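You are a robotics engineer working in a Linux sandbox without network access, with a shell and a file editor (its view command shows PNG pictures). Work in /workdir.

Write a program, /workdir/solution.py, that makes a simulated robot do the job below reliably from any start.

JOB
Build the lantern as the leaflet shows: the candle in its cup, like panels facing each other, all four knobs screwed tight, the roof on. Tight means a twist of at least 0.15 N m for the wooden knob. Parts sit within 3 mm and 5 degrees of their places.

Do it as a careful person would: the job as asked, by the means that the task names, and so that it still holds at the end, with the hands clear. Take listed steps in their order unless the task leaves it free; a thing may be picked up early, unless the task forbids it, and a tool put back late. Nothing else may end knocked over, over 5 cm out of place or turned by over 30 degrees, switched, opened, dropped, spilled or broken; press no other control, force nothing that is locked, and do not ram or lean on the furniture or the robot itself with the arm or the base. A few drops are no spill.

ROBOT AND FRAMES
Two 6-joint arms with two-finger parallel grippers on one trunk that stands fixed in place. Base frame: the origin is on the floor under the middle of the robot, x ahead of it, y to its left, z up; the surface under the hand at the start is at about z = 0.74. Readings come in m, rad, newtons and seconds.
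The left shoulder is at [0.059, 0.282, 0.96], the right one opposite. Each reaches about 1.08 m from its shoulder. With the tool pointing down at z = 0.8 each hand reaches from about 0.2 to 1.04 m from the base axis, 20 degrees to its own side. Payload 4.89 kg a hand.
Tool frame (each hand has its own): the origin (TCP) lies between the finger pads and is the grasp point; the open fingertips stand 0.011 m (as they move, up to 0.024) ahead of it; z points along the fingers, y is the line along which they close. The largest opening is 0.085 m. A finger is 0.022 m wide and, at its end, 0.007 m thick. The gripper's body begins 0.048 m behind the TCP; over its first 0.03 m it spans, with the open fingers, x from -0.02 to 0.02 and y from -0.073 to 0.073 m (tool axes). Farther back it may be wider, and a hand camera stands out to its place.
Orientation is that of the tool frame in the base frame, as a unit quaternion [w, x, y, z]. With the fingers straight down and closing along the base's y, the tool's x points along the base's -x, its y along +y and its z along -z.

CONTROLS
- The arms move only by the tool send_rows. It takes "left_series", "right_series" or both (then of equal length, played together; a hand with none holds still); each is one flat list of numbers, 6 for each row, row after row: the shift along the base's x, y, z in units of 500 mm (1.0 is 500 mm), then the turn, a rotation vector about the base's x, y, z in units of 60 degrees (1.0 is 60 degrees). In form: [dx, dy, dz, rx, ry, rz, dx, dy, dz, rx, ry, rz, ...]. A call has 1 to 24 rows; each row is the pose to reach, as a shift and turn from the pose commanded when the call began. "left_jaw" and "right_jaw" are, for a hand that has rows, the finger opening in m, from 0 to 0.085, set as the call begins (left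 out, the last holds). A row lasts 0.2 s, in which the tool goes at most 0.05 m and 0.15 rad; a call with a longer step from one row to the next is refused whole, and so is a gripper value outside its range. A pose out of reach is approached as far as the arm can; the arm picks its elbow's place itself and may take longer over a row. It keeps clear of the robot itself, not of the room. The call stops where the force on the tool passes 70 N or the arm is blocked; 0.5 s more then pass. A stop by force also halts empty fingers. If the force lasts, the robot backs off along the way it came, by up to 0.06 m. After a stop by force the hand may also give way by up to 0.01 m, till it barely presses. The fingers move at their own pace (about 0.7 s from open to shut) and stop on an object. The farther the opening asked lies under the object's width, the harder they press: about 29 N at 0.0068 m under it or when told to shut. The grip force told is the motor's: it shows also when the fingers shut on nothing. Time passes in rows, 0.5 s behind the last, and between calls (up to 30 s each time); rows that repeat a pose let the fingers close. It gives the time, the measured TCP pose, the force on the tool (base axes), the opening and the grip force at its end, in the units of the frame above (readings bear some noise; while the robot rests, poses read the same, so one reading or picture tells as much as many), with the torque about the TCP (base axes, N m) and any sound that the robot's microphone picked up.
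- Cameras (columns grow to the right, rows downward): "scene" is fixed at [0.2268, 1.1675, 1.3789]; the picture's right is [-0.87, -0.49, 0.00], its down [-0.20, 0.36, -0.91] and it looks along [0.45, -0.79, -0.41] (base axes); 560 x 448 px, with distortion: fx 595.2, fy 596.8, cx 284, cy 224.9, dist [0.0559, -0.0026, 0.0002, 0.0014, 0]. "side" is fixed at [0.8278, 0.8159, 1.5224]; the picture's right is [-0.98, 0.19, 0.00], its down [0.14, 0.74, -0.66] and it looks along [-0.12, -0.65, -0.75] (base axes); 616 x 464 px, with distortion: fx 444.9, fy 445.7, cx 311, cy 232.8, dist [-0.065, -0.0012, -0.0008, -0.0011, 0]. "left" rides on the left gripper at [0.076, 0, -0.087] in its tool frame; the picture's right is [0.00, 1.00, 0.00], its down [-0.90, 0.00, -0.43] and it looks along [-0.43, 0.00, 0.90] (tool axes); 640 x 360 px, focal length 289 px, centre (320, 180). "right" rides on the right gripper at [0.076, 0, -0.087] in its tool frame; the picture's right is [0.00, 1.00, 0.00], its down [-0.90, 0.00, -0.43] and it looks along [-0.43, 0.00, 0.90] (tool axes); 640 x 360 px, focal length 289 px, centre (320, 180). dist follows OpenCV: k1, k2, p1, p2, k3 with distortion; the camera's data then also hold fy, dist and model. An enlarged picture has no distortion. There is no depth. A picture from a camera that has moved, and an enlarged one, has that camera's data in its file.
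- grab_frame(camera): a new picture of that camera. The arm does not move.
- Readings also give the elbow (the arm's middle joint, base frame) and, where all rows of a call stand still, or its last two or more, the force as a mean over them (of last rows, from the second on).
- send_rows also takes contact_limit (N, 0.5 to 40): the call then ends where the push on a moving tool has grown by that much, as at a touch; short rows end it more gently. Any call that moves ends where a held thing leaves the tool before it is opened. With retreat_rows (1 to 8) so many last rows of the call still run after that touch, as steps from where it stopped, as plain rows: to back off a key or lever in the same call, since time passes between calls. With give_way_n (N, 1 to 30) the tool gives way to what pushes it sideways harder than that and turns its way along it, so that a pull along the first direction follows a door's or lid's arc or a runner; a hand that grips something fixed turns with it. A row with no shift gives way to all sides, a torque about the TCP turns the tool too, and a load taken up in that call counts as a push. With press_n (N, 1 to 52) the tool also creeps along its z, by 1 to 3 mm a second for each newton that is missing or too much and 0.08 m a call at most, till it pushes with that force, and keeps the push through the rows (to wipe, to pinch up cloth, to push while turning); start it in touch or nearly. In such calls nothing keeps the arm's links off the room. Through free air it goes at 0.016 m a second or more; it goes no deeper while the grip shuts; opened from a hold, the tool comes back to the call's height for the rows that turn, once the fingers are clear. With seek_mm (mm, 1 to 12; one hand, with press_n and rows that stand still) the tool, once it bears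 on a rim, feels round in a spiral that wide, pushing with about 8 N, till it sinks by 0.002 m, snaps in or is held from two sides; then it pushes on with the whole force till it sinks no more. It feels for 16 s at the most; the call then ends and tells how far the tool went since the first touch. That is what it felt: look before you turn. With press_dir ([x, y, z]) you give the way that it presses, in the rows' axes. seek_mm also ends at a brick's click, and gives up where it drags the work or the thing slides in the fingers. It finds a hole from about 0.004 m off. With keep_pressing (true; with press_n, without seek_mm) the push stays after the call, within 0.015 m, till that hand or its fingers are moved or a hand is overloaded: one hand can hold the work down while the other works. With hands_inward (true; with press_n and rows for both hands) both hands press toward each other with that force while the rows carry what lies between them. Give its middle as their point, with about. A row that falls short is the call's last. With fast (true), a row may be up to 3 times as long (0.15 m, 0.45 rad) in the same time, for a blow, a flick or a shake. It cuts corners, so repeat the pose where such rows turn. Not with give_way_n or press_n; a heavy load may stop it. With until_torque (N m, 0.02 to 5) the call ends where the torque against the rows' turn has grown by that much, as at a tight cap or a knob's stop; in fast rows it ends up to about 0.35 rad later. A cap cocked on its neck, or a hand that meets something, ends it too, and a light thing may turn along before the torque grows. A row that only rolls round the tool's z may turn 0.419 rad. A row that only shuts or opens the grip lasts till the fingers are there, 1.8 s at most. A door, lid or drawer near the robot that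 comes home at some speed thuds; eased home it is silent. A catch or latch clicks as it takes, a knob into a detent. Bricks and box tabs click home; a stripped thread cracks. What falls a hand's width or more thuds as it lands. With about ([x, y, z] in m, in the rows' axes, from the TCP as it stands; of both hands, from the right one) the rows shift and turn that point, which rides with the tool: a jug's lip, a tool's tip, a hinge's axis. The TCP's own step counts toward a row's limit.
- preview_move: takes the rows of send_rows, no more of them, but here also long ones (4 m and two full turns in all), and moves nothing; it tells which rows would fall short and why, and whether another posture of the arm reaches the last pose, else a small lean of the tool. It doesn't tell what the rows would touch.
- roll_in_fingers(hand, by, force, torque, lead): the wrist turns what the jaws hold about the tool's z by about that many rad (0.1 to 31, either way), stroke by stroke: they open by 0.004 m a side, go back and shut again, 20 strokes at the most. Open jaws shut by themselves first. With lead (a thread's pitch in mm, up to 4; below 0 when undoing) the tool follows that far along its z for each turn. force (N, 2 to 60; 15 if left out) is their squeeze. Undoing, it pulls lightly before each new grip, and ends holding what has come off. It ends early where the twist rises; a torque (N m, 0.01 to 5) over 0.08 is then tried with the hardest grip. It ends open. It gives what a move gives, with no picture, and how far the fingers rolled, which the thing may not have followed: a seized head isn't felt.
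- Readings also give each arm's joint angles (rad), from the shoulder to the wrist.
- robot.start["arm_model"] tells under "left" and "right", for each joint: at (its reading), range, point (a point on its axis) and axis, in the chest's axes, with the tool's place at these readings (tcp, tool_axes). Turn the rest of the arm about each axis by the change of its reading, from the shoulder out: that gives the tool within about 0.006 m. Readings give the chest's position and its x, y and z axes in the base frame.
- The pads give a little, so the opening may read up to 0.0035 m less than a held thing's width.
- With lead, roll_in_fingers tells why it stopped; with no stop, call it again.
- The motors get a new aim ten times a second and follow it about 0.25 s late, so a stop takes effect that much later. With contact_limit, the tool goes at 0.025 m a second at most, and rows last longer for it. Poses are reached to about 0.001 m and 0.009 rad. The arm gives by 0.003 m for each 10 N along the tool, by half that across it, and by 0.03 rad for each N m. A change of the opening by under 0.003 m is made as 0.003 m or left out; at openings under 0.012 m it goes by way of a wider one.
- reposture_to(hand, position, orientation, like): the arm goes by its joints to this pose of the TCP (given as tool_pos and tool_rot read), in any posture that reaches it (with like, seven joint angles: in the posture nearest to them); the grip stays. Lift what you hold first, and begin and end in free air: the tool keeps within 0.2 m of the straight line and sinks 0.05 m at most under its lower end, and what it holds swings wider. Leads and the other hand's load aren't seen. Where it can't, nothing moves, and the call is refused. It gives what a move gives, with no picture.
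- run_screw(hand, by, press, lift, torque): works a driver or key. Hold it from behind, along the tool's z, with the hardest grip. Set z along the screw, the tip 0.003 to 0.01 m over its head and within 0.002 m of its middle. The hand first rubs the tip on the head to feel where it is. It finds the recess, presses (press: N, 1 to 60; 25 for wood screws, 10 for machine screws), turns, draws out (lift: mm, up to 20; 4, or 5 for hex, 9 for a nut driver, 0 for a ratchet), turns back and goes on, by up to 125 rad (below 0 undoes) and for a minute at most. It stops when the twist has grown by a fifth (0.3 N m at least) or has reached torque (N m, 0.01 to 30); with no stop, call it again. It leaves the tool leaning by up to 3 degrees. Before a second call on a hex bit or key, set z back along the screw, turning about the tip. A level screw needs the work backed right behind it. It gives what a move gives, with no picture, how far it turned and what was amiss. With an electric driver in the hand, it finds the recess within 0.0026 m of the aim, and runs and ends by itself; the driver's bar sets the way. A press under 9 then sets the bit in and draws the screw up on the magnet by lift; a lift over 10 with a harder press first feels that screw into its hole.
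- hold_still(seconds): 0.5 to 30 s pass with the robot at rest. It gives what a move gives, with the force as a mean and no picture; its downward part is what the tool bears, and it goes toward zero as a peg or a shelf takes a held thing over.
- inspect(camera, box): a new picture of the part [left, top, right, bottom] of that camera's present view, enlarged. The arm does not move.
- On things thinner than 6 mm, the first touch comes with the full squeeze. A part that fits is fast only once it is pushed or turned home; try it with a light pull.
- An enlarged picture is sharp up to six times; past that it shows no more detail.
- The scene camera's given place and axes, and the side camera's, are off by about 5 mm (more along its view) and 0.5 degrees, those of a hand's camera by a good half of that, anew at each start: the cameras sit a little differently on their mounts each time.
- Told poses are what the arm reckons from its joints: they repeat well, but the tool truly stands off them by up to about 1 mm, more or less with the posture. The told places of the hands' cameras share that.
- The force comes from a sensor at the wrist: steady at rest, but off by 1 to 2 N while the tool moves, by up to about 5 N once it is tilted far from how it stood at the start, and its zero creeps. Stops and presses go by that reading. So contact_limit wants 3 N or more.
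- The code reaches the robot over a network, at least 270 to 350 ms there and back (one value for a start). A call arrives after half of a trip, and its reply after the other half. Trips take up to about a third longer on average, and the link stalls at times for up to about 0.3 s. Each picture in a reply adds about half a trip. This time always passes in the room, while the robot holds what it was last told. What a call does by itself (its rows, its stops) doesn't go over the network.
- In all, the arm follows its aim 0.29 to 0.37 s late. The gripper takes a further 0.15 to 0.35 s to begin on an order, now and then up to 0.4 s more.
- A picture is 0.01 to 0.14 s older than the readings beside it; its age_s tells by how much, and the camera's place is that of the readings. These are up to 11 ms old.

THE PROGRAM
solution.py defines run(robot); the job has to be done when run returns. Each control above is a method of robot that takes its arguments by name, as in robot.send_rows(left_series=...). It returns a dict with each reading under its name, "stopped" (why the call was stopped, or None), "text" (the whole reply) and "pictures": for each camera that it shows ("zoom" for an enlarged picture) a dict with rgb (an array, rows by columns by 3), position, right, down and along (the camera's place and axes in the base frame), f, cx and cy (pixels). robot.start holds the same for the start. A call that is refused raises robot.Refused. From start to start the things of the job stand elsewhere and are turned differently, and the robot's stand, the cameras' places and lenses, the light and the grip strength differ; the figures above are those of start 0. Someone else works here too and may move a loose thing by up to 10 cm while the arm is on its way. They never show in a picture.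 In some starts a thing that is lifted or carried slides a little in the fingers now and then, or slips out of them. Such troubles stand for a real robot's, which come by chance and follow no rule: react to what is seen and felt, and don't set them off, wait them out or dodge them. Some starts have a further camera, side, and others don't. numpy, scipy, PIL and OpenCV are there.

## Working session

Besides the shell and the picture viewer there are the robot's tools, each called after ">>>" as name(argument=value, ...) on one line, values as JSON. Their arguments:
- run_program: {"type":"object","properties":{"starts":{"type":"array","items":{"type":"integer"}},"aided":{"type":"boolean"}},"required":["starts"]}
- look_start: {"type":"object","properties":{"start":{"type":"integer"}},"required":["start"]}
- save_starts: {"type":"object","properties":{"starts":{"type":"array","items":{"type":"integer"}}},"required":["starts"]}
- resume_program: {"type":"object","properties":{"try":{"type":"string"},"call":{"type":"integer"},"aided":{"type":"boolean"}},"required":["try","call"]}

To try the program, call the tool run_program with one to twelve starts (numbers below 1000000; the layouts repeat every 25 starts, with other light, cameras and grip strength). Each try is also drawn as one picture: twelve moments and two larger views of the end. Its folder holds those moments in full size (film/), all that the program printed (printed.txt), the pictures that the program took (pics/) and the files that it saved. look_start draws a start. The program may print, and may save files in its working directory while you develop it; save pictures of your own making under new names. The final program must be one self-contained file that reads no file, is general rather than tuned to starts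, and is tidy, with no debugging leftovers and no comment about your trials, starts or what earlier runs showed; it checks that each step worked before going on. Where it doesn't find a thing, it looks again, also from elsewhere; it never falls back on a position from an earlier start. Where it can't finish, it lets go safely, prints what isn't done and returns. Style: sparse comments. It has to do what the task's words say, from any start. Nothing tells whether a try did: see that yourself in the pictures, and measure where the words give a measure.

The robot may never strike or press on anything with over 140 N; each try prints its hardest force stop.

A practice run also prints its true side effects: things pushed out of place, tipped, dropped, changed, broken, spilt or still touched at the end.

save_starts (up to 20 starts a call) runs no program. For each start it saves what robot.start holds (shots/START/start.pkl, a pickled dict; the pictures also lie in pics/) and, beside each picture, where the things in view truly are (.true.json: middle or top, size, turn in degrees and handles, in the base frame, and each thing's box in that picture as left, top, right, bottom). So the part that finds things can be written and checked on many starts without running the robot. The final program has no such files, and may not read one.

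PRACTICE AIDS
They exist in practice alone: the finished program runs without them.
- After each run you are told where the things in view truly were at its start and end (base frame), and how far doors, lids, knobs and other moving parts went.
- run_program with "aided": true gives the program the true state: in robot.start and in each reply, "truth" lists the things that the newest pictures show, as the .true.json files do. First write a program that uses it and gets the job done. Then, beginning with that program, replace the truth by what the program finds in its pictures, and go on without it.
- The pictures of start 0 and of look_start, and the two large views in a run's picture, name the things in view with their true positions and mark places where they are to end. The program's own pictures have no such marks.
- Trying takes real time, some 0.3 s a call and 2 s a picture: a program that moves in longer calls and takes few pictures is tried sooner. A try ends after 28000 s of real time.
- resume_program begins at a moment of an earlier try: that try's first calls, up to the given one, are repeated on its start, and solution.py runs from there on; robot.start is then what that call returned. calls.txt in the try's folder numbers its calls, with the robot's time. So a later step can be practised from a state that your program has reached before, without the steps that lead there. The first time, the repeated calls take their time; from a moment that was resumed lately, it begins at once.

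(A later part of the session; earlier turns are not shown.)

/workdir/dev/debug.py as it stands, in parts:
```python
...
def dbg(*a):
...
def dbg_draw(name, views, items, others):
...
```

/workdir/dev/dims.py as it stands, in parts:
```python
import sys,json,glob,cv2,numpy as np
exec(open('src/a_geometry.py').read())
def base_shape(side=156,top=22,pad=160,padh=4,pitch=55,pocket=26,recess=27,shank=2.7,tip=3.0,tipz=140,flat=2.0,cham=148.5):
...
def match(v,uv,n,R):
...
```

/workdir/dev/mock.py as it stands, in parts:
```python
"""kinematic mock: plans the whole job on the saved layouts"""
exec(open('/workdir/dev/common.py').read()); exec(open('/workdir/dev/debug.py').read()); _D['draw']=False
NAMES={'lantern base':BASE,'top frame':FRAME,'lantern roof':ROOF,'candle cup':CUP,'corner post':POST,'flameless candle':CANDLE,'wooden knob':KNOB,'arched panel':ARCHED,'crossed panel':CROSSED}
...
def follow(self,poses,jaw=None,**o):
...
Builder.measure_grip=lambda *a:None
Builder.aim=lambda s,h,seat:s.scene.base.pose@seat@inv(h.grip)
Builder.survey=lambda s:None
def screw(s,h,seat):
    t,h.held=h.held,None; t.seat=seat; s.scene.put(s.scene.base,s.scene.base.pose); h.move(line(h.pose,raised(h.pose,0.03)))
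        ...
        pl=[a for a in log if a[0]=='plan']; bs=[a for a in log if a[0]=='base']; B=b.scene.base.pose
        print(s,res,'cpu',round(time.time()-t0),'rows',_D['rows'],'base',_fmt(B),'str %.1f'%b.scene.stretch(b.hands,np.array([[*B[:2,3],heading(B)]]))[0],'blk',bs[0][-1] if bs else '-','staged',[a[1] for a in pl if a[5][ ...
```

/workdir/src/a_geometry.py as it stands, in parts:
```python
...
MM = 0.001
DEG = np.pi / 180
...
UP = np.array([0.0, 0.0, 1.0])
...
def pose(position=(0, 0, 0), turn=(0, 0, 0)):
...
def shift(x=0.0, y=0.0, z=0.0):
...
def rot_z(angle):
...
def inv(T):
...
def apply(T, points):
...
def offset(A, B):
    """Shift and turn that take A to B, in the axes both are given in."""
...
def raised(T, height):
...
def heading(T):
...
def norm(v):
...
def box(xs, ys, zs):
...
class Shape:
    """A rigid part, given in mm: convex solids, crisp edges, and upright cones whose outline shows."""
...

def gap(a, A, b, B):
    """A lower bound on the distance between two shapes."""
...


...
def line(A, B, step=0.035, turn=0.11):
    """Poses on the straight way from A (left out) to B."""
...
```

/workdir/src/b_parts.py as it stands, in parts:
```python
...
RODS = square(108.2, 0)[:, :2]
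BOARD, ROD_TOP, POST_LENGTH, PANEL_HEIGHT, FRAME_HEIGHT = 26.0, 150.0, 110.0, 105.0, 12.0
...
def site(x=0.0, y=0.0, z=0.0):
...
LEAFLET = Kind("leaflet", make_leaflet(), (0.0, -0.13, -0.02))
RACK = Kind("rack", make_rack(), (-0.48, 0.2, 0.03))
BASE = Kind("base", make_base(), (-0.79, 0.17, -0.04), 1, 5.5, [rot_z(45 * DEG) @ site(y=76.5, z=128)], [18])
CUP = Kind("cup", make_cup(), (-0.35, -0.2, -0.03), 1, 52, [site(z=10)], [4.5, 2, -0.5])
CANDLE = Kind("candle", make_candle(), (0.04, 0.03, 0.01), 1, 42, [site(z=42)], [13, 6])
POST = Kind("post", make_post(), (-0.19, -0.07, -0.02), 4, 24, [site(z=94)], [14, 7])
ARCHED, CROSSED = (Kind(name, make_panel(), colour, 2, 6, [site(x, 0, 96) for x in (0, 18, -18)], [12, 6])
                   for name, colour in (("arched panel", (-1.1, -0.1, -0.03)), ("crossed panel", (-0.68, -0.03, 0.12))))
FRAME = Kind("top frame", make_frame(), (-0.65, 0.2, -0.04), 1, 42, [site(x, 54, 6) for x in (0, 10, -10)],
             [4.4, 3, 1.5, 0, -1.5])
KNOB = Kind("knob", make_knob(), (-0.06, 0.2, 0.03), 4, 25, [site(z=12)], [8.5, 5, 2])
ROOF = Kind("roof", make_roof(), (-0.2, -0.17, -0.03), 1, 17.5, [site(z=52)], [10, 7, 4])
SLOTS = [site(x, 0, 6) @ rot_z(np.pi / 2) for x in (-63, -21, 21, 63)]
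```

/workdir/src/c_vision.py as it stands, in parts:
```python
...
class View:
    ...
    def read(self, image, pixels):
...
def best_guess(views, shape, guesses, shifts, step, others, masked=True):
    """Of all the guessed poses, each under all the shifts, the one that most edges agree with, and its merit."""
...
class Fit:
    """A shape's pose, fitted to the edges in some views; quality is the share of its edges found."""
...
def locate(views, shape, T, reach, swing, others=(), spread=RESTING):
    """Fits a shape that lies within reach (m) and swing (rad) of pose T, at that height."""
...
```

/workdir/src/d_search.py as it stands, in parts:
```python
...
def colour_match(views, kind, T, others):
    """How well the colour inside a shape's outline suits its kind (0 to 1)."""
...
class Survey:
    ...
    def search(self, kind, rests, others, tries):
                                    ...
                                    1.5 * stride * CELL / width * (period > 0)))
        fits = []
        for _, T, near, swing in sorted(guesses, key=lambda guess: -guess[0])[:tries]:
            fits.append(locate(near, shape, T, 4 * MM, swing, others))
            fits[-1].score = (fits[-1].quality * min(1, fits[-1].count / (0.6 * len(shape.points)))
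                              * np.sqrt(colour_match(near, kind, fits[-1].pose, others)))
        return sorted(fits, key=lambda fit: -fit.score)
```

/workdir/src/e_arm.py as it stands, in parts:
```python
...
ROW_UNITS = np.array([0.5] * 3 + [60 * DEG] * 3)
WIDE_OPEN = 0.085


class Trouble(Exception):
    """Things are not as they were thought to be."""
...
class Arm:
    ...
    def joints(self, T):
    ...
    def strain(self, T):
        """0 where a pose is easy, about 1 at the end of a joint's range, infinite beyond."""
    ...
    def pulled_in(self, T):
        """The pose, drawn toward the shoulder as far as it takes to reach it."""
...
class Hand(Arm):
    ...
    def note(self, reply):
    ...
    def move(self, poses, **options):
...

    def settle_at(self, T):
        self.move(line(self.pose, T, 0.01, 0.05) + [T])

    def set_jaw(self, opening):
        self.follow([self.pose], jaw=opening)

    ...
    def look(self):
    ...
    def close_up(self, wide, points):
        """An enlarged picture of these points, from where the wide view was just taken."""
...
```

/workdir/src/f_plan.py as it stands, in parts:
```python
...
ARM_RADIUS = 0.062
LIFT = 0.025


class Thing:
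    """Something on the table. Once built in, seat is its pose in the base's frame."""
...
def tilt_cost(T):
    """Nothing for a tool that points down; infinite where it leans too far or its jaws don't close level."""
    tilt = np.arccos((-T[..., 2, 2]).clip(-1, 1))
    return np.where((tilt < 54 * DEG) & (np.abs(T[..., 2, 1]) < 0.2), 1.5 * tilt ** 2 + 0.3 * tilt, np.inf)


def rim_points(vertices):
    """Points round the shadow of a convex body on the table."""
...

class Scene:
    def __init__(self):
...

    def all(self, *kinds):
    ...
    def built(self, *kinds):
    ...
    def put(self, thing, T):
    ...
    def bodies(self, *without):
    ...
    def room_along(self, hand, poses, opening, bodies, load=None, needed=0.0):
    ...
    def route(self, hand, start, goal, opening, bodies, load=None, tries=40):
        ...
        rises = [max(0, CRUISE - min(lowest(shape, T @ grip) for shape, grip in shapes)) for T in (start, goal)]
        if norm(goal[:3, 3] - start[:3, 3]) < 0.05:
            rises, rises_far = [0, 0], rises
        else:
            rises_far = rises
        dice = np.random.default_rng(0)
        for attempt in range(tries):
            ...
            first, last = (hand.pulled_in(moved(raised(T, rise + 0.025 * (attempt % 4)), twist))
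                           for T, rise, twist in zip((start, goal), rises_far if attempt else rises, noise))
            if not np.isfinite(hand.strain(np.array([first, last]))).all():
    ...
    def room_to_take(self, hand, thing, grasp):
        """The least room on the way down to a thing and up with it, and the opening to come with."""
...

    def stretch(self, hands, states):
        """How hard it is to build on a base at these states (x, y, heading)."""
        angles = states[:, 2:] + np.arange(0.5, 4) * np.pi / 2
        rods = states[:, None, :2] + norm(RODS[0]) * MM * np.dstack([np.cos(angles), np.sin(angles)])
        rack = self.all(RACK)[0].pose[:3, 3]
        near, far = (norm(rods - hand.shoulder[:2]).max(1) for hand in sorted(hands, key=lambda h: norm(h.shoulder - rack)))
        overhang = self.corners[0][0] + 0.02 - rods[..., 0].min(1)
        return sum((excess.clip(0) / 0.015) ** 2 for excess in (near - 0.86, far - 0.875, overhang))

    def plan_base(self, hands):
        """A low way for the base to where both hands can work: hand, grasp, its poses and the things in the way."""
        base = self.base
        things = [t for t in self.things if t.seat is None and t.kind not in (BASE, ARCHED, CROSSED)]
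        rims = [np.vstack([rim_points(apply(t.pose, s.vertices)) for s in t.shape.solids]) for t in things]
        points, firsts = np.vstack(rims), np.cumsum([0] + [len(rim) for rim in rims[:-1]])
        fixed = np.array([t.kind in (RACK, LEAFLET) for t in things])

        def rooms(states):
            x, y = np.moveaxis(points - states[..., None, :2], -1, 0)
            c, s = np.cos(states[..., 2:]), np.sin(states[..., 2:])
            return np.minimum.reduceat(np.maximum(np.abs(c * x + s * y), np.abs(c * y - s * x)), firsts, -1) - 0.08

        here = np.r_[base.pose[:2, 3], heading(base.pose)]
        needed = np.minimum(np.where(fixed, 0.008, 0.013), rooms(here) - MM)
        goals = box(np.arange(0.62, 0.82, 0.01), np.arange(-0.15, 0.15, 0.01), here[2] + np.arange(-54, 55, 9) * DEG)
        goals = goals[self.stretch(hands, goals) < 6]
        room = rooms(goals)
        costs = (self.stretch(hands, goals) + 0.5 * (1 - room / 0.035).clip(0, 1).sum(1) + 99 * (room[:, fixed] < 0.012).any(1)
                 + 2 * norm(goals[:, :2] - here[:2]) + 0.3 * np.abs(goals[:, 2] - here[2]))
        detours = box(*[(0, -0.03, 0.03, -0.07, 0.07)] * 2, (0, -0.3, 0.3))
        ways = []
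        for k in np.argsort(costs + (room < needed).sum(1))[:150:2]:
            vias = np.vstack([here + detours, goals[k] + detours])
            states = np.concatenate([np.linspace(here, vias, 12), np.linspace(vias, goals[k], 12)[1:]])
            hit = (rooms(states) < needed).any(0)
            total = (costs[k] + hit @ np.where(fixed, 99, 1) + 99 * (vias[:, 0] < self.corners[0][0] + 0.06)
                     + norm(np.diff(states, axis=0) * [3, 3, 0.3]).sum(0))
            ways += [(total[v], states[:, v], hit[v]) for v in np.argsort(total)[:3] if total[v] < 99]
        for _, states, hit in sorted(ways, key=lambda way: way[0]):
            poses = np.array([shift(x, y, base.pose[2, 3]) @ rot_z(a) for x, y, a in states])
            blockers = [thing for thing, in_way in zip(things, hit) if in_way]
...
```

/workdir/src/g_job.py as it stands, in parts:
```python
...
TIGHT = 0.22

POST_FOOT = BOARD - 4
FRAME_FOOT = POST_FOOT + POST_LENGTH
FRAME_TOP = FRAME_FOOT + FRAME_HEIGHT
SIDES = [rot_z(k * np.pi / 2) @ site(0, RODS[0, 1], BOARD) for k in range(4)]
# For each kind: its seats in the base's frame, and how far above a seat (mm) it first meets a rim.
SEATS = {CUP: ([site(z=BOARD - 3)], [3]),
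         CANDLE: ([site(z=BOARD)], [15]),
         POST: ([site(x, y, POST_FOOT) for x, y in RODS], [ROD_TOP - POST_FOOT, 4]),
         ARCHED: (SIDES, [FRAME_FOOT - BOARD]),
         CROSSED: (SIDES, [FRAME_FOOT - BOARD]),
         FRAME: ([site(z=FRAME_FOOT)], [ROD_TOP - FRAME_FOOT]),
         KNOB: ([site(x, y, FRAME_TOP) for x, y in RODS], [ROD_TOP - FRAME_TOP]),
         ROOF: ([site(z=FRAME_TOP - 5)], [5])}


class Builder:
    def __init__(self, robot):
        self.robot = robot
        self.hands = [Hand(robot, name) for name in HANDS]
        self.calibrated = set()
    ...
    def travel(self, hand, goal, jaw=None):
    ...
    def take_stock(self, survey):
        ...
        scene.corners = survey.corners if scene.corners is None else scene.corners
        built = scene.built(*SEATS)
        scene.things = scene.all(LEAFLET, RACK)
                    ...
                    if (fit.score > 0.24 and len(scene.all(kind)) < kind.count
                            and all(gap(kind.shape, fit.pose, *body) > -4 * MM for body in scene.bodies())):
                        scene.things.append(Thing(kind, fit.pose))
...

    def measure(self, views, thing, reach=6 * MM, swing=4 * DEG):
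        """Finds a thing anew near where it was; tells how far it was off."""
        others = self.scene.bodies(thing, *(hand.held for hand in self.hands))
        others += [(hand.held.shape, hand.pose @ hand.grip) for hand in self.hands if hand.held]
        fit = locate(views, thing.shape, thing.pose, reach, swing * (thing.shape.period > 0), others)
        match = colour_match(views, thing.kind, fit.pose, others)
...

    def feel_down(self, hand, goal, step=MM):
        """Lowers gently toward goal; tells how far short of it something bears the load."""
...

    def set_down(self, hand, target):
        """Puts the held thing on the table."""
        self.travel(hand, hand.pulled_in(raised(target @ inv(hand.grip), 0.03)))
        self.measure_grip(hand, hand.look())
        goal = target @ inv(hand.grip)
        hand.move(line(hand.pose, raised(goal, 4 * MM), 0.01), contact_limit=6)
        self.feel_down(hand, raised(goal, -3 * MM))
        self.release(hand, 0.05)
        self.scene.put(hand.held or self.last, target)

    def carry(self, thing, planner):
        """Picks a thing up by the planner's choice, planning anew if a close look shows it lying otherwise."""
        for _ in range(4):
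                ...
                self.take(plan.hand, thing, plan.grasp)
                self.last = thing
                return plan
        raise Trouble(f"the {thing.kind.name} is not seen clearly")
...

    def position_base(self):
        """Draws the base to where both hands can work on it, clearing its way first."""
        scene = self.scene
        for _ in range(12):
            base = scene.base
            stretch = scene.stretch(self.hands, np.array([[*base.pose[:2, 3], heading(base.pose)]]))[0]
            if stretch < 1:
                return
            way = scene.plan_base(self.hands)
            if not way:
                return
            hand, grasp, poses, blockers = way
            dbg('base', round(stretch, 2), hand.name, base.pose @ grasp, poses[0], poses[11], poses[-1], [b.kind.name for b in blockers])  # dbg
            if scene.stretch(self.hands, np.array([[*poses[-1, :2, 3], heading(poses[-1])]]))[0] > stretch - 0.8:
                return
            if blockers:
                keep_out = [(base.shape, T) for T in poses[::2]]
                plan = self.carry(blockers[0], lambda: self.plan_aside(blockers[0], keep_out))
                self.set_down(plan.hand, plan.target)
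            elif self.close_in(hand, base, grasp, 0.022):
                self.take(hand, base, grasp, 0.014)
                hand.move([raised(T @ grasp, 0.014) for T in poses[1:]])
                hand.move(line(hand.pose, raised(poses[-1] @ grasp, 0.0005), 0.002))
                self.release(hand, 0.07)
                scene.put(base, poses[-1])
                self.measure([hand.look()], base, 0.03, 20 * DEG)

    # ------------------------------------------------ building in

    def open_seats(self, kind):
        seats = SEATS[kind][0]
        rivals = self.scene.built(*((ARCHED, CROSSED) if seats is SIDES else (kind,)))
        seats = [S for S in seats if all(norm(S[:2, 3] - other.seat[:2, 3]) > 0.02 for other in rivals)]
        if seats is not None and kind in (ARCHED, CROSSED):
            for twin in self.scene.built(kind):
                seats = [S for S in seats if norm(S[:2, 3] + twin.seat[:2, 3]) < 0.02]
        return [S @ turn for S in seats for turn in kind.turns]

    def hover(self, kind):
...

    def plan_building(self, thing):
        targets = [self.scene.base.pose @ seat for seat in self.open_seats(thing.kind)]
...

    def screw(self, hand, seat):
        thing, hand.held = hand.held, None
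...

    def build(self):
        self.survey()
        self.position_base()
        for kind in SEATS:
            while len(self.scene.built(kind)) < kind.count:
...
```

View /workdir/m1.png

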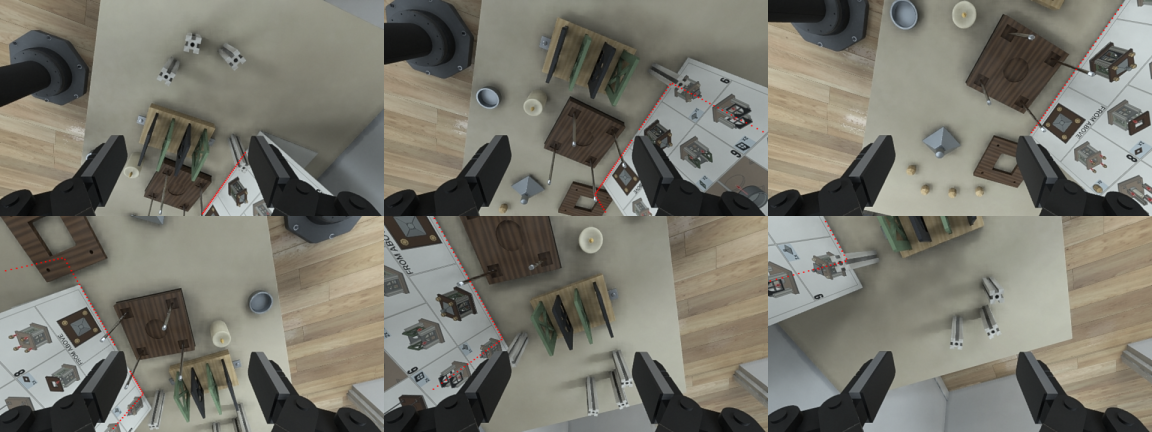

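```bash
cd /workdir && python3 - <<'EOF'
def sub(p,a,b,n=1):
    s=open(p).read(); assert a in s,(p,a); open(p,'w').write(s.replace(a,b) if n==0 else s.replace(a,b,n))
def between(p,a,b,new):
    s=open(p).read(); i=s.index(a); j=s.index(b,i) if b else len(s); open(p,'w').write(s[:i]+new+s[j:])
open('dev/ed.py','w').write('''def sub(p,a,b,n=1):
    p='/workdir/src/'+p; s=open(p).read(); assert a in s,(p,a); open(p,'w').write(s.replace(a,b) if n==0 else s.replace(a,b,n))
def between(p,a,b,new):
    p='/workdir/src/'+p; s=open(p).read(); i=s.index(a); j=s.index(b,i) if b else len(s); open(p,'w').write(s[:i]+new+s[j:])
''')
exec(open('dev/ed.py').read())
# ---- geometry: joined shapes
sub('a_geometry.py','''def gap(a, A, b, B):''','''def joined(bodies):
    """One shape of several upright ones, each given with its pose."""
    whole = Shape([apply(T, solid.vertices) / MM for shape, T in bodies for solid in shape.solids])
    whole.points = np.vstack([apply(T, shape.points) for shape, T in bodies])
    whole.tangents = np.vstack([shape.tangents @ T[:3, :3].T for shape, T in bodies])
    whole.cones = np.vstack([shape.cones + [T[0, 3], T[1, 3], 0, T[2, 3], 0, T[2, 3]] for shape, T in bodies])
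    return whole


def gap(a, A, b, B):''')
# ---- search
between('d_search.py','        fits = []\n        for _, T, near, swing',None,'''        fits = []
        for _, T, near, swing in sorted(guesses, key=lambda guess: -guess[0]):
            if len(fits) < tries and not any(fit.score > 0.4 and gap(shape, T, shape, fit.pose) < -3 * MM for fit in fits):
                if kind is LEAFLET:
                    near, along = self.views, np.outer(np.arange(-0.2, 0.2, 0.004), T[:3, 1])
                    T = best_guess(near, shape, [locate(near, shape, T, 6 * MM, swing).pose], along, 0.006, [])[0]
                fits.append(locate(near, shape, T, 4 * MM, swing, others))
                fits[-1].score = (fits[-1].quality * min(1, fits[-1].count / (0.6 * len(shape.points)))
                                  * np.sqrt(colour_match(near, kind, fits[-1].pose, others)))
        return sorted(fits, key=lambda fit: -fit.score)
''')
# ---- arm
sub('e_arm.py','WIDE_OPEN = 0.085\n','WIDE_OPEN = 0.085\nTURN_STEP = 0.5 * DEG\n')
between('e_arm.py','    def settle_at','    def set_jaw','''    def snapped(self, T):
        """The arm only takes whole millimetre steps along the tool's axes: the nearest such place to T's."""
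        return self.pose @ shift(*np.round(apply(inv(self.pose), T[:3, 3]) / MM) * MM)

    def creep(self, position, step=MM, limit=6):
        """Shifts the tool straight to a position in whole steps; tells whether it got there untouched."""
        poses = [self.snapped(T) for T in line(shift(*self.pose[:3, 3]), shift(*position), 1.01 * step)]
        return self.follow(poses, contact_limit=limit)

    def align(self, goal, point):
        """Turns the tool as in goal and stands it so that a point it carries would come down on its place there."""
        for _ in range(4):
            turn = np.round(offset(np.eye(4), inv(self.pose) @ goal)[3:] / TURN_STEP * 0.9) * TURN_STEP
            level = self.pose @ pose(turn=turn)
            miss = apply(goal, point) - apply(level, point)
            sideways = np.linalg.solve(level[:2, :2], miss[:2])
            dbg('  align', (turn / DEG).round(1), (sideways / MM).round(2))  # dbg
            if not turn.any() and norm(sideways) < 0.25 * MM:
                return
            # A detour out with the wrist turned and back with it straight leaves a fraction of a step.
            whole, twist = np.round(sideways / MM) * MM, 12 * TURN_STEP
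            detour = np.round((sideways - whole)[::-1] * [1, -1] / twist / MM) * MM
            out = level @ rot_z(twist) @ shift(*detour)
            back = out @ rot_z(-twist)
            end = back @ shift(*(whole - detour))
            self.move([level, level @ rot_z(twist), out, out, back, back, end, end], contact_limit=8)

''')
# ---- planner
sub('f_plan.py','tilt < 54 * DEG','tilt < 70 * DEG')
sub('f_plan.py','LIFT = 0.025\n','LIFT = 0.025\nROD_CIRCLE = norm(RODS[0]) * MM\nTRAILER = ROD_CIRCLE + 0.08 * np.sqrt(2)\n')
sub('f_plan.py','''        if norm(goal[:3, 3] - start[:3, 3]) < 0.05:
            rises, rises_far = [0, 0], rises
        else:
            rises_far = rises
''','''        direct = norm(goal[:3, 3] - start[:3, 3]) < 0.05
''')
sub('f_plan.py',"zip((start, goal), rises_far if attempt else rises, noise))","zip((start, goal), (0, 0) if direct and not attempt else rises, noise))")
sub('f_plan.py','class Scene:','''def heading_vector(angle):
    return np.stack([np.cos(angle), np.sin(angle)], -1)


def drawn(states, rod, bearing, distance):
    """Where the base (x, y, heading) gets when one rod is raised and led off at a bearing: the far corner trails."""
    facing = states[..., 2] + (rod + 0.5) * np.pi / 2
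    swing = bearing - 2 * np.arctan(np.tan(bearing / 2) * np.exp(-distance / TRAILER))
    middle = (states[..., :2] + ROD_CIRCLE * (heading_vector(facing) - heading_vector(facing + swing))
              + distance[..., None] * heading_vector(facing + bearing))
    return np.concatenate([middle, (states[..., 2] + swing)[..., None]], -1)


class Scene:''')
between('f_plan.py','    def stretch',None,'''    def stretch(self, hands, states):
        """How hard it is to build on a base at these states (x, y, heading)."""
        rods = states[..., None, :2] + ROD_CIRCLE * heading_vector(states[..., 2:] + np.arange(0.5, 4) * np.pi / 2)
        rack = self.all(RACK)[0].pose[:3, 3]
        near, far = (norm(rods - hand.shoulder[:2]).max(-1) for hand in sorted(hands, key=lambda h: norm(h.shoulder - rack)))
        overhang = self.corners[0][0] + 0.02 - rods[..., 0].min(-1)
        return sum((excess.clip(0) / 0.015) ** 2 for excess in (near - 0.86, far - 0.875, overhang))

    def base_ways(self, hands):
        """Ways for the base to where both hands can work on it, the best first, by a beam search over straight pulls.

        Each is a list of pulls (a rod and the base's states) and the things that are in its way."""
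        here = np.r_[self.base.pose[:2, 3], heading(self.base.pose)]
        things = [t for t in self.things if t.seat is None and t.kind not in (BASE, ARCHED, CROSSED)]
        rims = [np.vstack([rim_points(apply(t.pose, s.vertices)) for s in t.shape.solids]) for t in things]
        points, firsts = np.vstack(rims).astype(np.float32), np.cumsum([0] + [len(rim) for rim in rims[:-1]])
        fixed = np.array([t.kind in (RACK, LEAFLET) for t in things])

        def rooms(states):
            states = states.astype(np.float32)
            x, y = np.moveaxis(points - states[..., None, :2], -1, 0)
            c, s = np.cos(states[..., 2:]), np.sin(states[..., 2:])
            return np.minimum.reduceat(np.maximum(np.abs(c * x + s * y), np.abs(c * y - s * x)), firsts, -1) - 0.08

        def crowding(room):
            return 0.5 * (1 - room / 0.035).clip(0, 1).sum(-1)

        needed = np.minimum(np.where(fixed, 0.009, 0.014), rooms(here) - 1.5 * MM)
        rod, bearing, distance = np.meshgrid(range(4), np.arange(-90, 91, 15) * DEG, np.arange(1, 7) * 0.015, indexing="ij")
        beam = [(0.0, here, [], np.zeros(len(things), bool))]
        ways = [(self.stretch(hands, here) + crowding(rooms(here)), [], beam[0][3])]
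        for _ in range(6):
            options = []
            for spent, state, pulls, moved_aside in beam:
                states = drawn(state, rod, bearing, distance)
                room = rooms(states)
                hit = np.logical_or.accumulate(room < needed, axis=2) | moved_aside
                held_at = state[:2] + ROD_CIRCLE * heading_vector(state[2] + (rod + 0.5) * np.pi / 2)
                reach = np.min([norm(held_at - hand.shoulder[:2]) for hand in hands], axis=0)
                costs = (spent + 0.3 + distance * (2 + np.abs(bearing)) + 12 * (reach - 0.88).clip(0)
                         + 99 * (states[..., 0] < self.corners[0][0] + 0.06))
                stretch, toll = self.stretch(hands, states), hit @ np.where(fixed, 99, 1)
                finals = costs + toll + stretch + crowding(np.where(hit, 1, room))
                promise = costs + toll + 0.15 * np.sqrt(stretch)
                for k in {*np.argsort(promise, axis=None)[:40], finals.argmin()}:
                    k = np.unravel_index(k, promise.shape)
                    way = pulls + [(k[0], np.vstack([state, states[k[:2]][:k[2] + 1]]))]
                    options.append((promise[k], costs[k], states[k], way, hit[k]))
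                    ways.append((finals[k], way, hit[k]))
            cells = {}
            for _, *node in sorted(options, key=lambda option: option[0]):
                cells.setdefault((*np.round(node[1] / [0.012, 0.012, 0.12]), *node[3]), node)
            beam = list(cells.values())[:90]
        return [(pulls, [t for t, in_way in zip(things, hit) if in_way])
                for cost, pulls, hit in sorted(ways, key=lambda way: way[0]) if cost < 99]

    def plan_base(self, hands):
        """The next pull on the base as hand, grasp and poses, then the whole way and what is in it; None if it stays."""
        tried = set()
        for pulls, blockers in self.base_ways(hands):
            if not pulls or len(tried) > 40:
                return None
            poses = [np.array([shift(x, y, self.base.pose[2, 3]) @ rot_z(a) for x, y, a in states]) for _, states in pulls]
            if pulls[0][1].tobytes() not in tried:
                tried.add(pulls[0][1].tobytes())
                carrier = self.base_carrier(hands, pulls[0][0], poses[0], self.bodies(self.base, *blockers))
                if carrier:
                    return *carrier, poses[0], np.vstack(poses), blockers
        return None

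    def base_carrier(self, hands, rod, poses, bodies):
        own = norm(BASE.grasps[:, :2, 3] - RODS[rod] * MM) < 0.03
        options = []
        for hand in hands:
            tools = poses[:, None] @ BASE.grasps[own]
            costs = BASE.costs[own] + (hand.strain(tools) + 2 * tilt_cost(tools)).max(0)
            costs[np.abs(np.diff(hand.joints(tools)[..., 5], axis=0)).max(0) > 1] = np.inf
            options += [(cost, hand, grasp) for cost, grasp in zip(costs, BASE.grasps[own]) if cost < 3]
        for _, hand, grasp in sorted(options, key=lambda option: option[0])[:30]:
            if (self.room_to_take(hand, self.base, grasp)[0] > 3 * MM
                    and self.room_along(hand, list(poses @ grasp), 0.016, bodies) > 8 * MM):
                return hand, grasp
        return None
''')
sub('b_parts.py','[rot_z(45 * DEG) @ site(y=76.5, z=128)], [18])','\n            [site(*RODS[0], 128) @ rot_z(turn * DEG) for turn in (45, 75, 15, 135, 105, -15)], [18])')
sub('b_parts.py','1, 5.5, \n','1, 5.3,\n')
sub('b_parts.py','1, 17.5, [site(z=52)], [10, 7, 4])','1, 17.5, [site(z=52), site(z=55)], [10, 7, 4])')
# ---- job
between('g_job.py','POST_FOOT =','class Builder','''POST_FOOT = BOARD - 4
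FRAME_FOOT = POST_FOOT + POST_LENGTH
FRAME_TOP = FRAME_FOOT + FRAME_HEIGHT
SIDES = [rot_z(k * np.pi / 2) @ site(0, RODS[0, 1], BOARD) for k in range(4)]
# For each kind, in the leaflet's order: its seats in the base's frame, how far above a seat (mm) it meets a rim,
# and the kind that it fits into.
Step = collections.namedtuple("Step", "seats rims host")
STEPS = {CUP: Step([site(z=BOARD - 4)], [4], BASE),
         CANDLE: Step([site(z=BOARD - 1)], [15], CUP),
         POST: Step([site(x, y, POST_FOOT) for x, y in RODS], [ROD_TOP - POST_FOOT, 4], BASE),
         ARCHED: Step(SIDES, [FRAME_FOOT - BOARD], POST),
         CROSSED: Step(SIDES, [FRAME_FOOT - BOARD], POST),
         FRAME: Step([site(z=FRAME_FOOT)], [ROD_TOP - FRAME_FOOT], BASE),
         KNOB: Step([site(x, y, FRAME_TOP) for x, y in RODS], [ROD_TOP - FRAME_TOP], BASE),
         ROOF: Step([site(z=FRAME_TOP - 8)], [8], FRAME)}
PROBES = sorted(box(range(-2, 3), range(-2, 3), [0]) * MM, key=norm)[:13]


''')
sub('g_job.py','scene.built(*SEATS)','scene.built(*STEPS)')
sub('g_job.py',"and all(gap(kind.shape, fit.pose, *body) > -4 * MM for body in scene.bodies())):","and all(gap(kind.shape, fit.pose, *body) > -4 * MM for body in scene.bodies(*scene.all(LEAFLET)))):")
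between('g_job.py','    def feel_down','    def carry','''    def set_down(self, hand, target):
        """Puts the held thing on the table."""
        self.travel(hand, hand.pulled_in(raised(target @ inv(hand.grip), 0.03)))
        self.measure_grip(hand, hand.look())
        goal = target @ inv(hand.grip)
        hand.follow(line(hand.pose, raised(goal, 4 * MM), 0.008), contact_limit=6)
        hand.creep(goal[:3, 3] - 4 * MM * UP, limit=4)
        thing = hand.held
        self.release(hand, 0.05)
        self.scene.put(thing, target)

''')
sub('g_job.py',"                self.last = thing\n","")
between('g_job.py','    def position_base','    def plan_building','''    def position_base(self):
        """Draws the base to where both hands can work on it, clearing its way first."""
        scene = self.scene
        for _ in range(20):
            base = scene.base
            if scene.stretch(self.hands, np.r_[base.pose[:2, 3], heading(base.pose)]) < 0.6:
                return
            pull = scene.plan_base(self.hands)
            if not pull:
                return
            hand, grasp, poses, way, blockers = pull
            dbg('base', hand.name, base.pose @ grasp, poses[0], poses[-1], way[-1], [b.kind.name for b in blockers])  # dbg
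            if blockers:
                plan = self.carry(blockers[0], lambda: self.plan_aside(blockers[0], [(base.shape, T) for T in way]))
                self.set_down(plan.hand, plan.target)
            elif self.close_in(hand, base, grasp, 0.022):
                self.take(hand, base, grasp, 0.008)
                hand.move([raised(T @ grasp, 0.008) for A, B in zip(poses, poses[1:]) for T in line(A, B, 0.008)])
                hand.move(line(hand.pose, poses[-1] @ grasp, 0.002))
                self.release(hand, 0.07)
                scene.put(base, poses[-1])
                self.measure([hand.look()], base, 0.03, 20 * DEG)

    # ------------------------------------------------ building in

    def open_seats(self, kind):
        seats = STEPS[kind].seats
        rivals = self.scene.built(*((ARCHED, CROSSED) if seats is SIDES else (kind,)))
        free = [S for S in seats if all(norm(S[:2, 3] - other.seat[:2, 3]) > 0.02 for other in rivals)]
        if seats is SIDES:
            for twin in self.scene.built(kind):
                free = [S for S in free if norm(S[:2, 3] + twin.seat[:2, 3]) < 0.02]
        return [S @ turn for S in free for turn in kind.turns]

    def hover(self, kind):
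        return (STEPS[kind].rims[0] + 26) * MM

''')
between('g_job.py','    def aim','    def screw','''    def measure_lantern(self, view, reach=5 * MM):
        """Finds the base anew, with all that is built on it."""
        scene = self.scene
        parts = scene.built(*STEPS)
        whole = joined([(BASE.shape, np.eye(4))] + [(part.shape, part.seat) for part in parts])
        others = self.surroundings(scene.base, *parts)
        fit = locate([view], whole, scene.base.pose, reach, 2 * DEG, others)
        dbg('  lantern', fit.pose, offset(scene.base.pose, fit.pose), 'q %.2f n %d' % (fit.quality, fit.count))  # dbg
        dbg_draw('lantern', [view], [(whole, fit.pose)], others)  # dbg
        if fit.quality < 0.25 or fit.count < 25:
            raise Trouble("the lantern is not where it was")
        scene.put(scene.base, fit.pose)

    def aim(self, hand, seat):
        """Looks at the held part and at what it fits into; gives the pose where the part is to sit."""
        scene, thing = self.scene, hand.held
        step = STEPS[thing.kind]
        hand.move([hand.pose])
        wide = hand.look()
        rim = raised(scene.base.pose @ seat, step.rims[0] * MM)
        near = hand.close_up(wide, np.vstack([apply(rim, thing.shape.vertices * [1, 1, 0]),
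                                              apply(hand.pose @ hand.grip, thing.shape.vertices)]))
        self.measure_grip(hand, near)
        self.measure_lantern(wide)
        hosts = [scene.base] if step.host is BASE else [
            part for part in scene.built(step.host) if norm(part.seat[:2, 3] - seat[:2, 3]) < 0.08]
        shape = joined([(host.shape, inv(scene.base.pose) @ host.pose) for host in hosts])
        fit = Fit([near], shape, scene.base.pose, IN_PLACE, self.surroundings(*hosts), 1.2 * MM)
        dbg('  near', offset(scene.base.pose @ seat, fit.pose @ seat), 'q %.2f n %d' % (fit.quality, fit.count))  # dbg
        dbg_draw('near', [near], [(shape, fit.pose)], self.surroundings(*hosts))  # dbg
        return (fit.pose if fit.quality > 0.3 else scene.base.pose) @ seat

    def pass_rim(self, hand, target, rim):
        """Lowers the held part past a rim, trying a step to each side where it bears on it; tells whether it is in."""
        def height():
            return (hand.pose @ hand.grip)[2, 3] - target[2, 3]

        line_down = hand.pose[:3, 3] - height() * UP
        for probe in PROBES:
            spot = line_down + hand.pose[:3, :3] @ probe * [1, 1, 0]
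            if height() < rim + MM:
                hand.creep(hand.pose[:3, 3] + (rim + 2 * MM - height()) * UP, limit=15)
            hand.creep(spot + (rim + 2 * MM) * UP, 6 * MM, 9)
            hand.creep(spot + (rim - 6 * MM) * UP, limit=7)
            dbg('  probe', probe / MM, 'below rim %.1f' % ((rim - height()) / MM))  # dbg
            if height() < rim - 2.4 * MM:
                return True
        return False

    def insert(self, hand, seat):
        scene, thing = self.scene, hand.held
        kind, hover = thing.kind, self.hover(thing.kind)
        self.travel(hand, raised(scene.base.pose @ seat @ inv(hand.grip), hover))
        target = self.aim(hand, seat)
        if not kind.shape.period:
            target = target @ rot_z(heading(inv(target) @ hand.pose @ hand.grip))
        hand.align(target @ inv(hand.grip), hand.grip[:3, 3])
        if kind is KNOB:
            return self.screw(hand, seat, target)
        for rim in STEPS[kind].rims:
            if not self.pass_rim(hand, target, rim * MM):
                raise Trouble(f"the {kind.name} does not go in")
        for step, above in ((6 * MM, 3 * MM), (MM, -3 * MM)):
            drop = (hand.pose @ hand.grip)[2, 3] - target[2, 3] - above
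            if drop > 0:
                hand.creep(hand.pose[:3, 3] - drop * UP, step, 9)
        dbg('  seated', offset(target, hand.pose @ hand.grip))  # dbg
        self.release(hand, 0.05)
        thing.seat = seat
        scene.put(scene.base, scene.base.pose)

''')
between('g_job.py','    def screw','    def build(','''    def screw(self, hand, seat, target):
        drop = (hand.pose @ hand.grip)[2, 3] - target[2, 3]
        hand.creep(hand.pose[:3, 3] - (drop - 9 * MM) * UP, 6 * MM)
        hand.creep(hand.pose[:3, 3] - 9 * MM * UP, limit=4)
        dbg('  knob on', offset(target, hand.pose @ hand.grip))  # dbg
        thing, hand.held = hand.held, None
        for _ in range(3):
            hand.note(self.robot.roll_in_fingers(hand=hand.name, by=31, force=15, torque=TIGHT, lead=1.0))
            dbg(hand, 'roll', offset(target, hand.pose @ hand.grip))  # dbg
        thing.seat = seat
        self.scene.put(self.scene.base, self.scene.base.pose)
        hand.move(line(hand.pose, raised(hand.pose, 0.05), 0.02), jaw=0.036)

''')
sub('g_job.py','for kind in SEATS:','for kind in STEPS:')
sub('g_job.py','''        others = self.scene.bodies(thing, *(hand.held for hand in self.hands))
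        others += [(hand.held.shape, hand.pose @ hand.grip) for hand in self.hands if hand.held]
''','''        others = self.surroundings(thing)
''')
sub('g_job.py','    def measure(self, views','''    def surroundings(self, *without):
        """All that may hide something, held things included."""
        return (self.scene.bodies(*without, *(hand.held for hand in self.hands))
                + [(hand.held.shape, hand.pose @ hand.grip) for hand in self.hands if hand.held])

    def measure(self, views''')
s=open('dev/debug.py').read().replace('*SEATS','*STEPS'); open('dev/debug.py','w').write(s)
s=open('dev/mock.py').read()
s=s.replace("Builder.aim=lambda s,h,seat:s.scene.base.pose@seat@inv(h.grip)","Builder.aim=lambda s,h,seat:s.scene.base.pose@seat\nHand.align=lambda *a:None").replace("def screw(s,h,seat):","def screw(s,h,seat,target):").replace("'blk',bs[0][-1] if bs else '-'","'pulls',sum(not b[-1] for b in bs),'blk',[b[-1][0] for b in bs if b[-1]]")
open('dev/mock.py','w').write(s)
EOF
python3 dev/leaf.py; (python3 dev/mock.py 0 1 2 3 4 5 6 7 8 9 10 11 12 > /tmp/a.txt 2>&1 &  python3 dev/mock.py 13 14 15 16 17 18 19 20 21 22 23 24 > /tmp/b.txt 2>&1; wait); cut -c1-220 /tmp/a.txt /tmp/b.txt
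```

```text
0 6.9 [([1.098, 0.182, 0.743], -3, np.float64(0.66)), ([0.852, 0.032, 0.74], 179, np.float64(0.08)), ([0.897, 0.117, 0.74], 164, np.float64(0.06))]
4 6.5 [([1.131, 0.073, 0.743], 3, np.float64(0.53)), ([0.871, 0.291, 0.74], 15, np.float64(0.06)), ([0.714, 0.165, 0.74], -146, np.float64(0.05))]
6 8.2 [([1.069, 0.008, 0.746], -17, np.float64(0.61)), ([0.839, -0.225, 0.74], -107, np.float64(0.07)), ([0.836, -0.23, 0.74], -103, np.float64(0.07))]
16 5.6 [([1.099, 0.006, 0.744], 1, np.float64(0.65)), ([0.664, -0.196, 0.74], 0, np.float64(0.18)), ([0.946, 0.358, 0.74], 129, np.float64(0.06))]
19 7.0 [([1.071, 0.082, 0.745], -13, np.float64(0.5)), ([0.795, 0.396, 0.74], -171, np.float64(0.05)), ([0.851, 0.218, 0.739], -162, np.float64(0.05))]
0 ok cpu 10 rows 1348 base (732.1 34.7 740.0|-71.0 t0.0) str 0.1 pulls 3 blk [] staged ['knob'] maxcost 1.1
1 ok cpu 11 rows 1420 base (739.7 -16.9 740.0|-122.0 t0.0) str 0.1 pulls 3 blk ['cup'] staged ['cup', 'knob'] maxcost 3.35
2 ok cpu 7 rows 1330 base (688.5 79.5 740.0|169.8 t0.0) str 0.1 pulls 3 blk [] staged [] maxcost 0.42
3 ok cpu 4 rows 1168 base (733.3 12.5 740.0|142.0 t0.0) str 0.0 pulls 1 blk [] staged [] maxcost 1.26
4 ok cpu 6 rows 1375 base (693.3 85.4 740.0|-77.6 t0.0) str 0.3 pulls 1 blk ['top frame'] staged ['top frame', 'knob'] maxcost 0.39
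5 ok cpu 7 rows 1316 base (723.8 -5.8 740.0|-19.5 t0.0) str 0.0 pulls 2 blk ['cup'] staged ['cup'] maxcost 0.72
6 ok cpu 6 rows 1210 base (700.6 -46.9 740.0|-29.2 t0.0) str 0.0 pulls 2 blk [] staged [] maxcost 5.94
7 FAIL no way is clear to move the roof cpu 9 rows 1296 base (703.8 -50.4 740.0|-26.1 t0.0) str 0.0 pulls 3 blk ['cup'] staged ['cup', 'knob'] maxcost 0.26
8 ok cpu 4 rows 1218 base (705.2 -56.5 740.0|142.1 t0.0) str 0.0 pulls 1 blk [] staged ['knob'] maxcost 1.14
9 ok cpu 4 rows 1249 base (730.5 20.8 740.0|-126.8 t0.0) str 0.0 pulls 1 blk [] staged ['knob'] maxcost 2.4
10 ok cpu 3 rows 1202 base (697.0 -32.0 740.0|178.0 t0.0) str 0.0 pulls 0 blk [] staged ['knob'] maxcost 0.18
11 ok cpu 7 rows 1300 base (724.5 14.6 740.0|-44.0 t0.0) str 0.0 pulls 3 blk [] staged ['knob', 'knob'] maxcost 1.01
12 ok cpu 9 rows 1386 base (723.1 -4.5 740.0|-92.2 t0.0) str 0.0 pulls 3 blk ['knob'] staged ['knob', 'cup'] maxcost 0.82
13 ok cpu 3 rows 1124 base (688.0 37.0 740.0|168.0 t0.0) str 0.0 pulls 0 blk [] staged [] maxcost 0.37
14 ok cpu 8 rows 1328 base (735.2 2.5 740.0|73.9 t0.0) str 0.0 pulls 2 blk [] staged ['cup'] maxcost 1.9
15 ok cpu 11 rows 1343 base (722.2 38.0 740.0|-168.4 t0.0) str 0.0 pulls 3 blk ['cup'] staged ['cup'] maxcost 0.09
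16 ok cpu 10 rows 1377 base (736.4 20.0 740.0|-135.7 t0.0) str 0.0 pulls 3 blk ['candle', 'knob'] staged ['knob'] maxcost 0.39
17 ok cpu 6 rows 1321 base (727.5 11.4 740.0|108.7 t0.0) str 0.0 pulls 2 blk [] staged ['knob'] maxcost 0.37
18 ok cpu 10 rows 1458 base (740.0 1.0 740.0|151.1 t0.0) str 0.0 pulls 3 blk ['knob', 'knob'] staged ['knob', 'knob'] maxcost 0.38
19 ok cpu 5 rows 1240 base (716.2 40.3 740.0|-98.5 t0.0) str 0.0 pulls 1 blk [] staged ['knob'] maxcost 1.81
20 ok cpu 4 rows 1221 base (697.4 50.2 740.0|179.0 t0.0) str 0.0 pulls 1 blk [] staged [] maxcost 0.73
21 ok cpu 6 rows 1273 base (727.9 9.4 740.0|65.0 t0.0) str 0.0 pulls 2 blk [] staged ['knob'] maxcost 0.2
22 ok cpu 7 rows 1355 base (726.4 0.6 740.0|172.7 t0.0) str 0.0 pulls 2 blk [] staged ['cup'] maxcost 1.69
23 ok cpu 7 rows 1338 base (728.8 16.5 740.0|170.9 t0.0) str 0.0 pulls 2 blk ['cup'] staged ['cup'] maxcost 1.26
24 ok cpu 9 rows 1381 base (693.8 -73.6 740.0|-131.8 t0.0) str 0.0 pulls 3 blk ['candle'] staged ['knob'] maxcost 3.12
```

```bash
cd /workdir && python3 build.py && cat > lg.py <<'EOF'
"""lg.py run [from [to]] [-a]: the dev log without the plain moves (-a: with)"""
import sys,glob,re
a=[x for x in sys.argv[1:] if x!='-a']; d=sorted(glob.glob(f'/workdir/runs/{int(a[0]):03d}_*'))
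lo=int(a[1]) if len(a)>1 else 0; hi=int(a[2]) if len(a)>2 else 1e9; n=0
for l in open(d[0]+'/log.txt'):
    m=re.match(r'#(\d+)',l); n=int(m.group(1)) if m else n
    if lo<=n<=hi and ('-a' in sys.argv or (' rows ' not in l and 'found' not in l and ' slot ' not in l and 'TEXT' not in l)):
        print(re.sub(r"\{.*\}",lambda m:''.join(re.findall(r'[\d.]+',m.group(0))[:1]),l.rstrip()).replace('the force on the tool changed by as much as was asked','touch').replace('np.float64','')[:230])
EOF
```

```text
(no output)
```

>>> run_program(starts=[0])

```text
start 0: the program ran to its end; ended at 1444 s after 381 calls; force stops 0; side effects: ln roof is still touched; picture: runs/010_start0/film.png
truly, at the start (base frame, m): lantern base middle [0.887, 0.13, 0.815], turned -97.0 degrees; candle cup middle [0.637, 0.151, 0.749], turned 94.0 degrees; flameless candle middle [0.747, 0.188, 0.778], turned -22.0 degrees; corner post middle [0.761, 0.482, 0.795], turned -102.0 degrees; corner post middle [0.785, 0.545, 0.795], turned -81.0 degrees; corner post middle [0.978, 0.347, 0.795], turned -100.0 degrees; corner post middle [0.858, 0.547, 0.795], turned -116.0 degrees; arched panel middle [0.762, 0.315, 0.799], turned -90.0 degrees; crossed panel middle [0.804, 0.315, 0.799], turned -90.0 degrees; arched panel middle [0.846, 0.315, 0.799], turned -90.0 degrees; crossed panel middle [0.888, 0.315, 0.799], turned -90.0 degrees; top frame middle [0.998, -0.127, 0.746], turned 180.0 degrees; lantern roof middle [0.797, -0.12, 0.771], turned 57.0 degrees; wooden knob middle [0.967, -0.256, 0.753], turned -32.0 degrees; wooden knob middle [0.888, -0.293, 0.753], turned 81.0 degrees; wooden knob middle [0.802, -0.31, 0.753], turned 140.0 degrees
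truly, at the end (base frame, m): lantern base middle [0.718, 0.036, 0.815], turned -72.0 degrees; candle cup middle [0.718, 0.035, 0.771], turned 53.0 degrees; flameless candle middle [0.718, 0.035, 0.804], turned -18.0 degrees; corner post middle [0.753, 0.104, 0.817], turned -72.0 degrees; corner post middle [0.649, 0.071, 0.817], turned -162.0 degrees; corner post middle [0.785, 0.001, 0.817], turned -72.0 degrees; corner post middle [0.682, -0.032, 0.817], turned -162.0 degrees; arched panel middle [0.701, 0.087, 0.819], turned -162.0 degrees; crossed panel middle [0.666, 0.018, 0.819], turned 108.0 degrees; arched panel middle [0.733, -0.016, 0.819], turned -162.0 degrees; crossed panel middle [0.769, 0.052, 0.819], turned -73.0 degrees; top frame middle [0.717, 0.036, 0.878], turned -162.0 degrees; lantern roof middle [0.797, -0.121, 0.771], turned 57.0 degrees; wooden knob middle [0.752, 0.104, 0.897], turned 77.0 degrees; wooden knob middle [0.65, 0.071, 0.897], turned -102.0 degrees; wooden knob middle [0.683, -0.032, 0.897], turned -101.0 degrees
<run_path>.Trouble: the fingers did not get the roof
```

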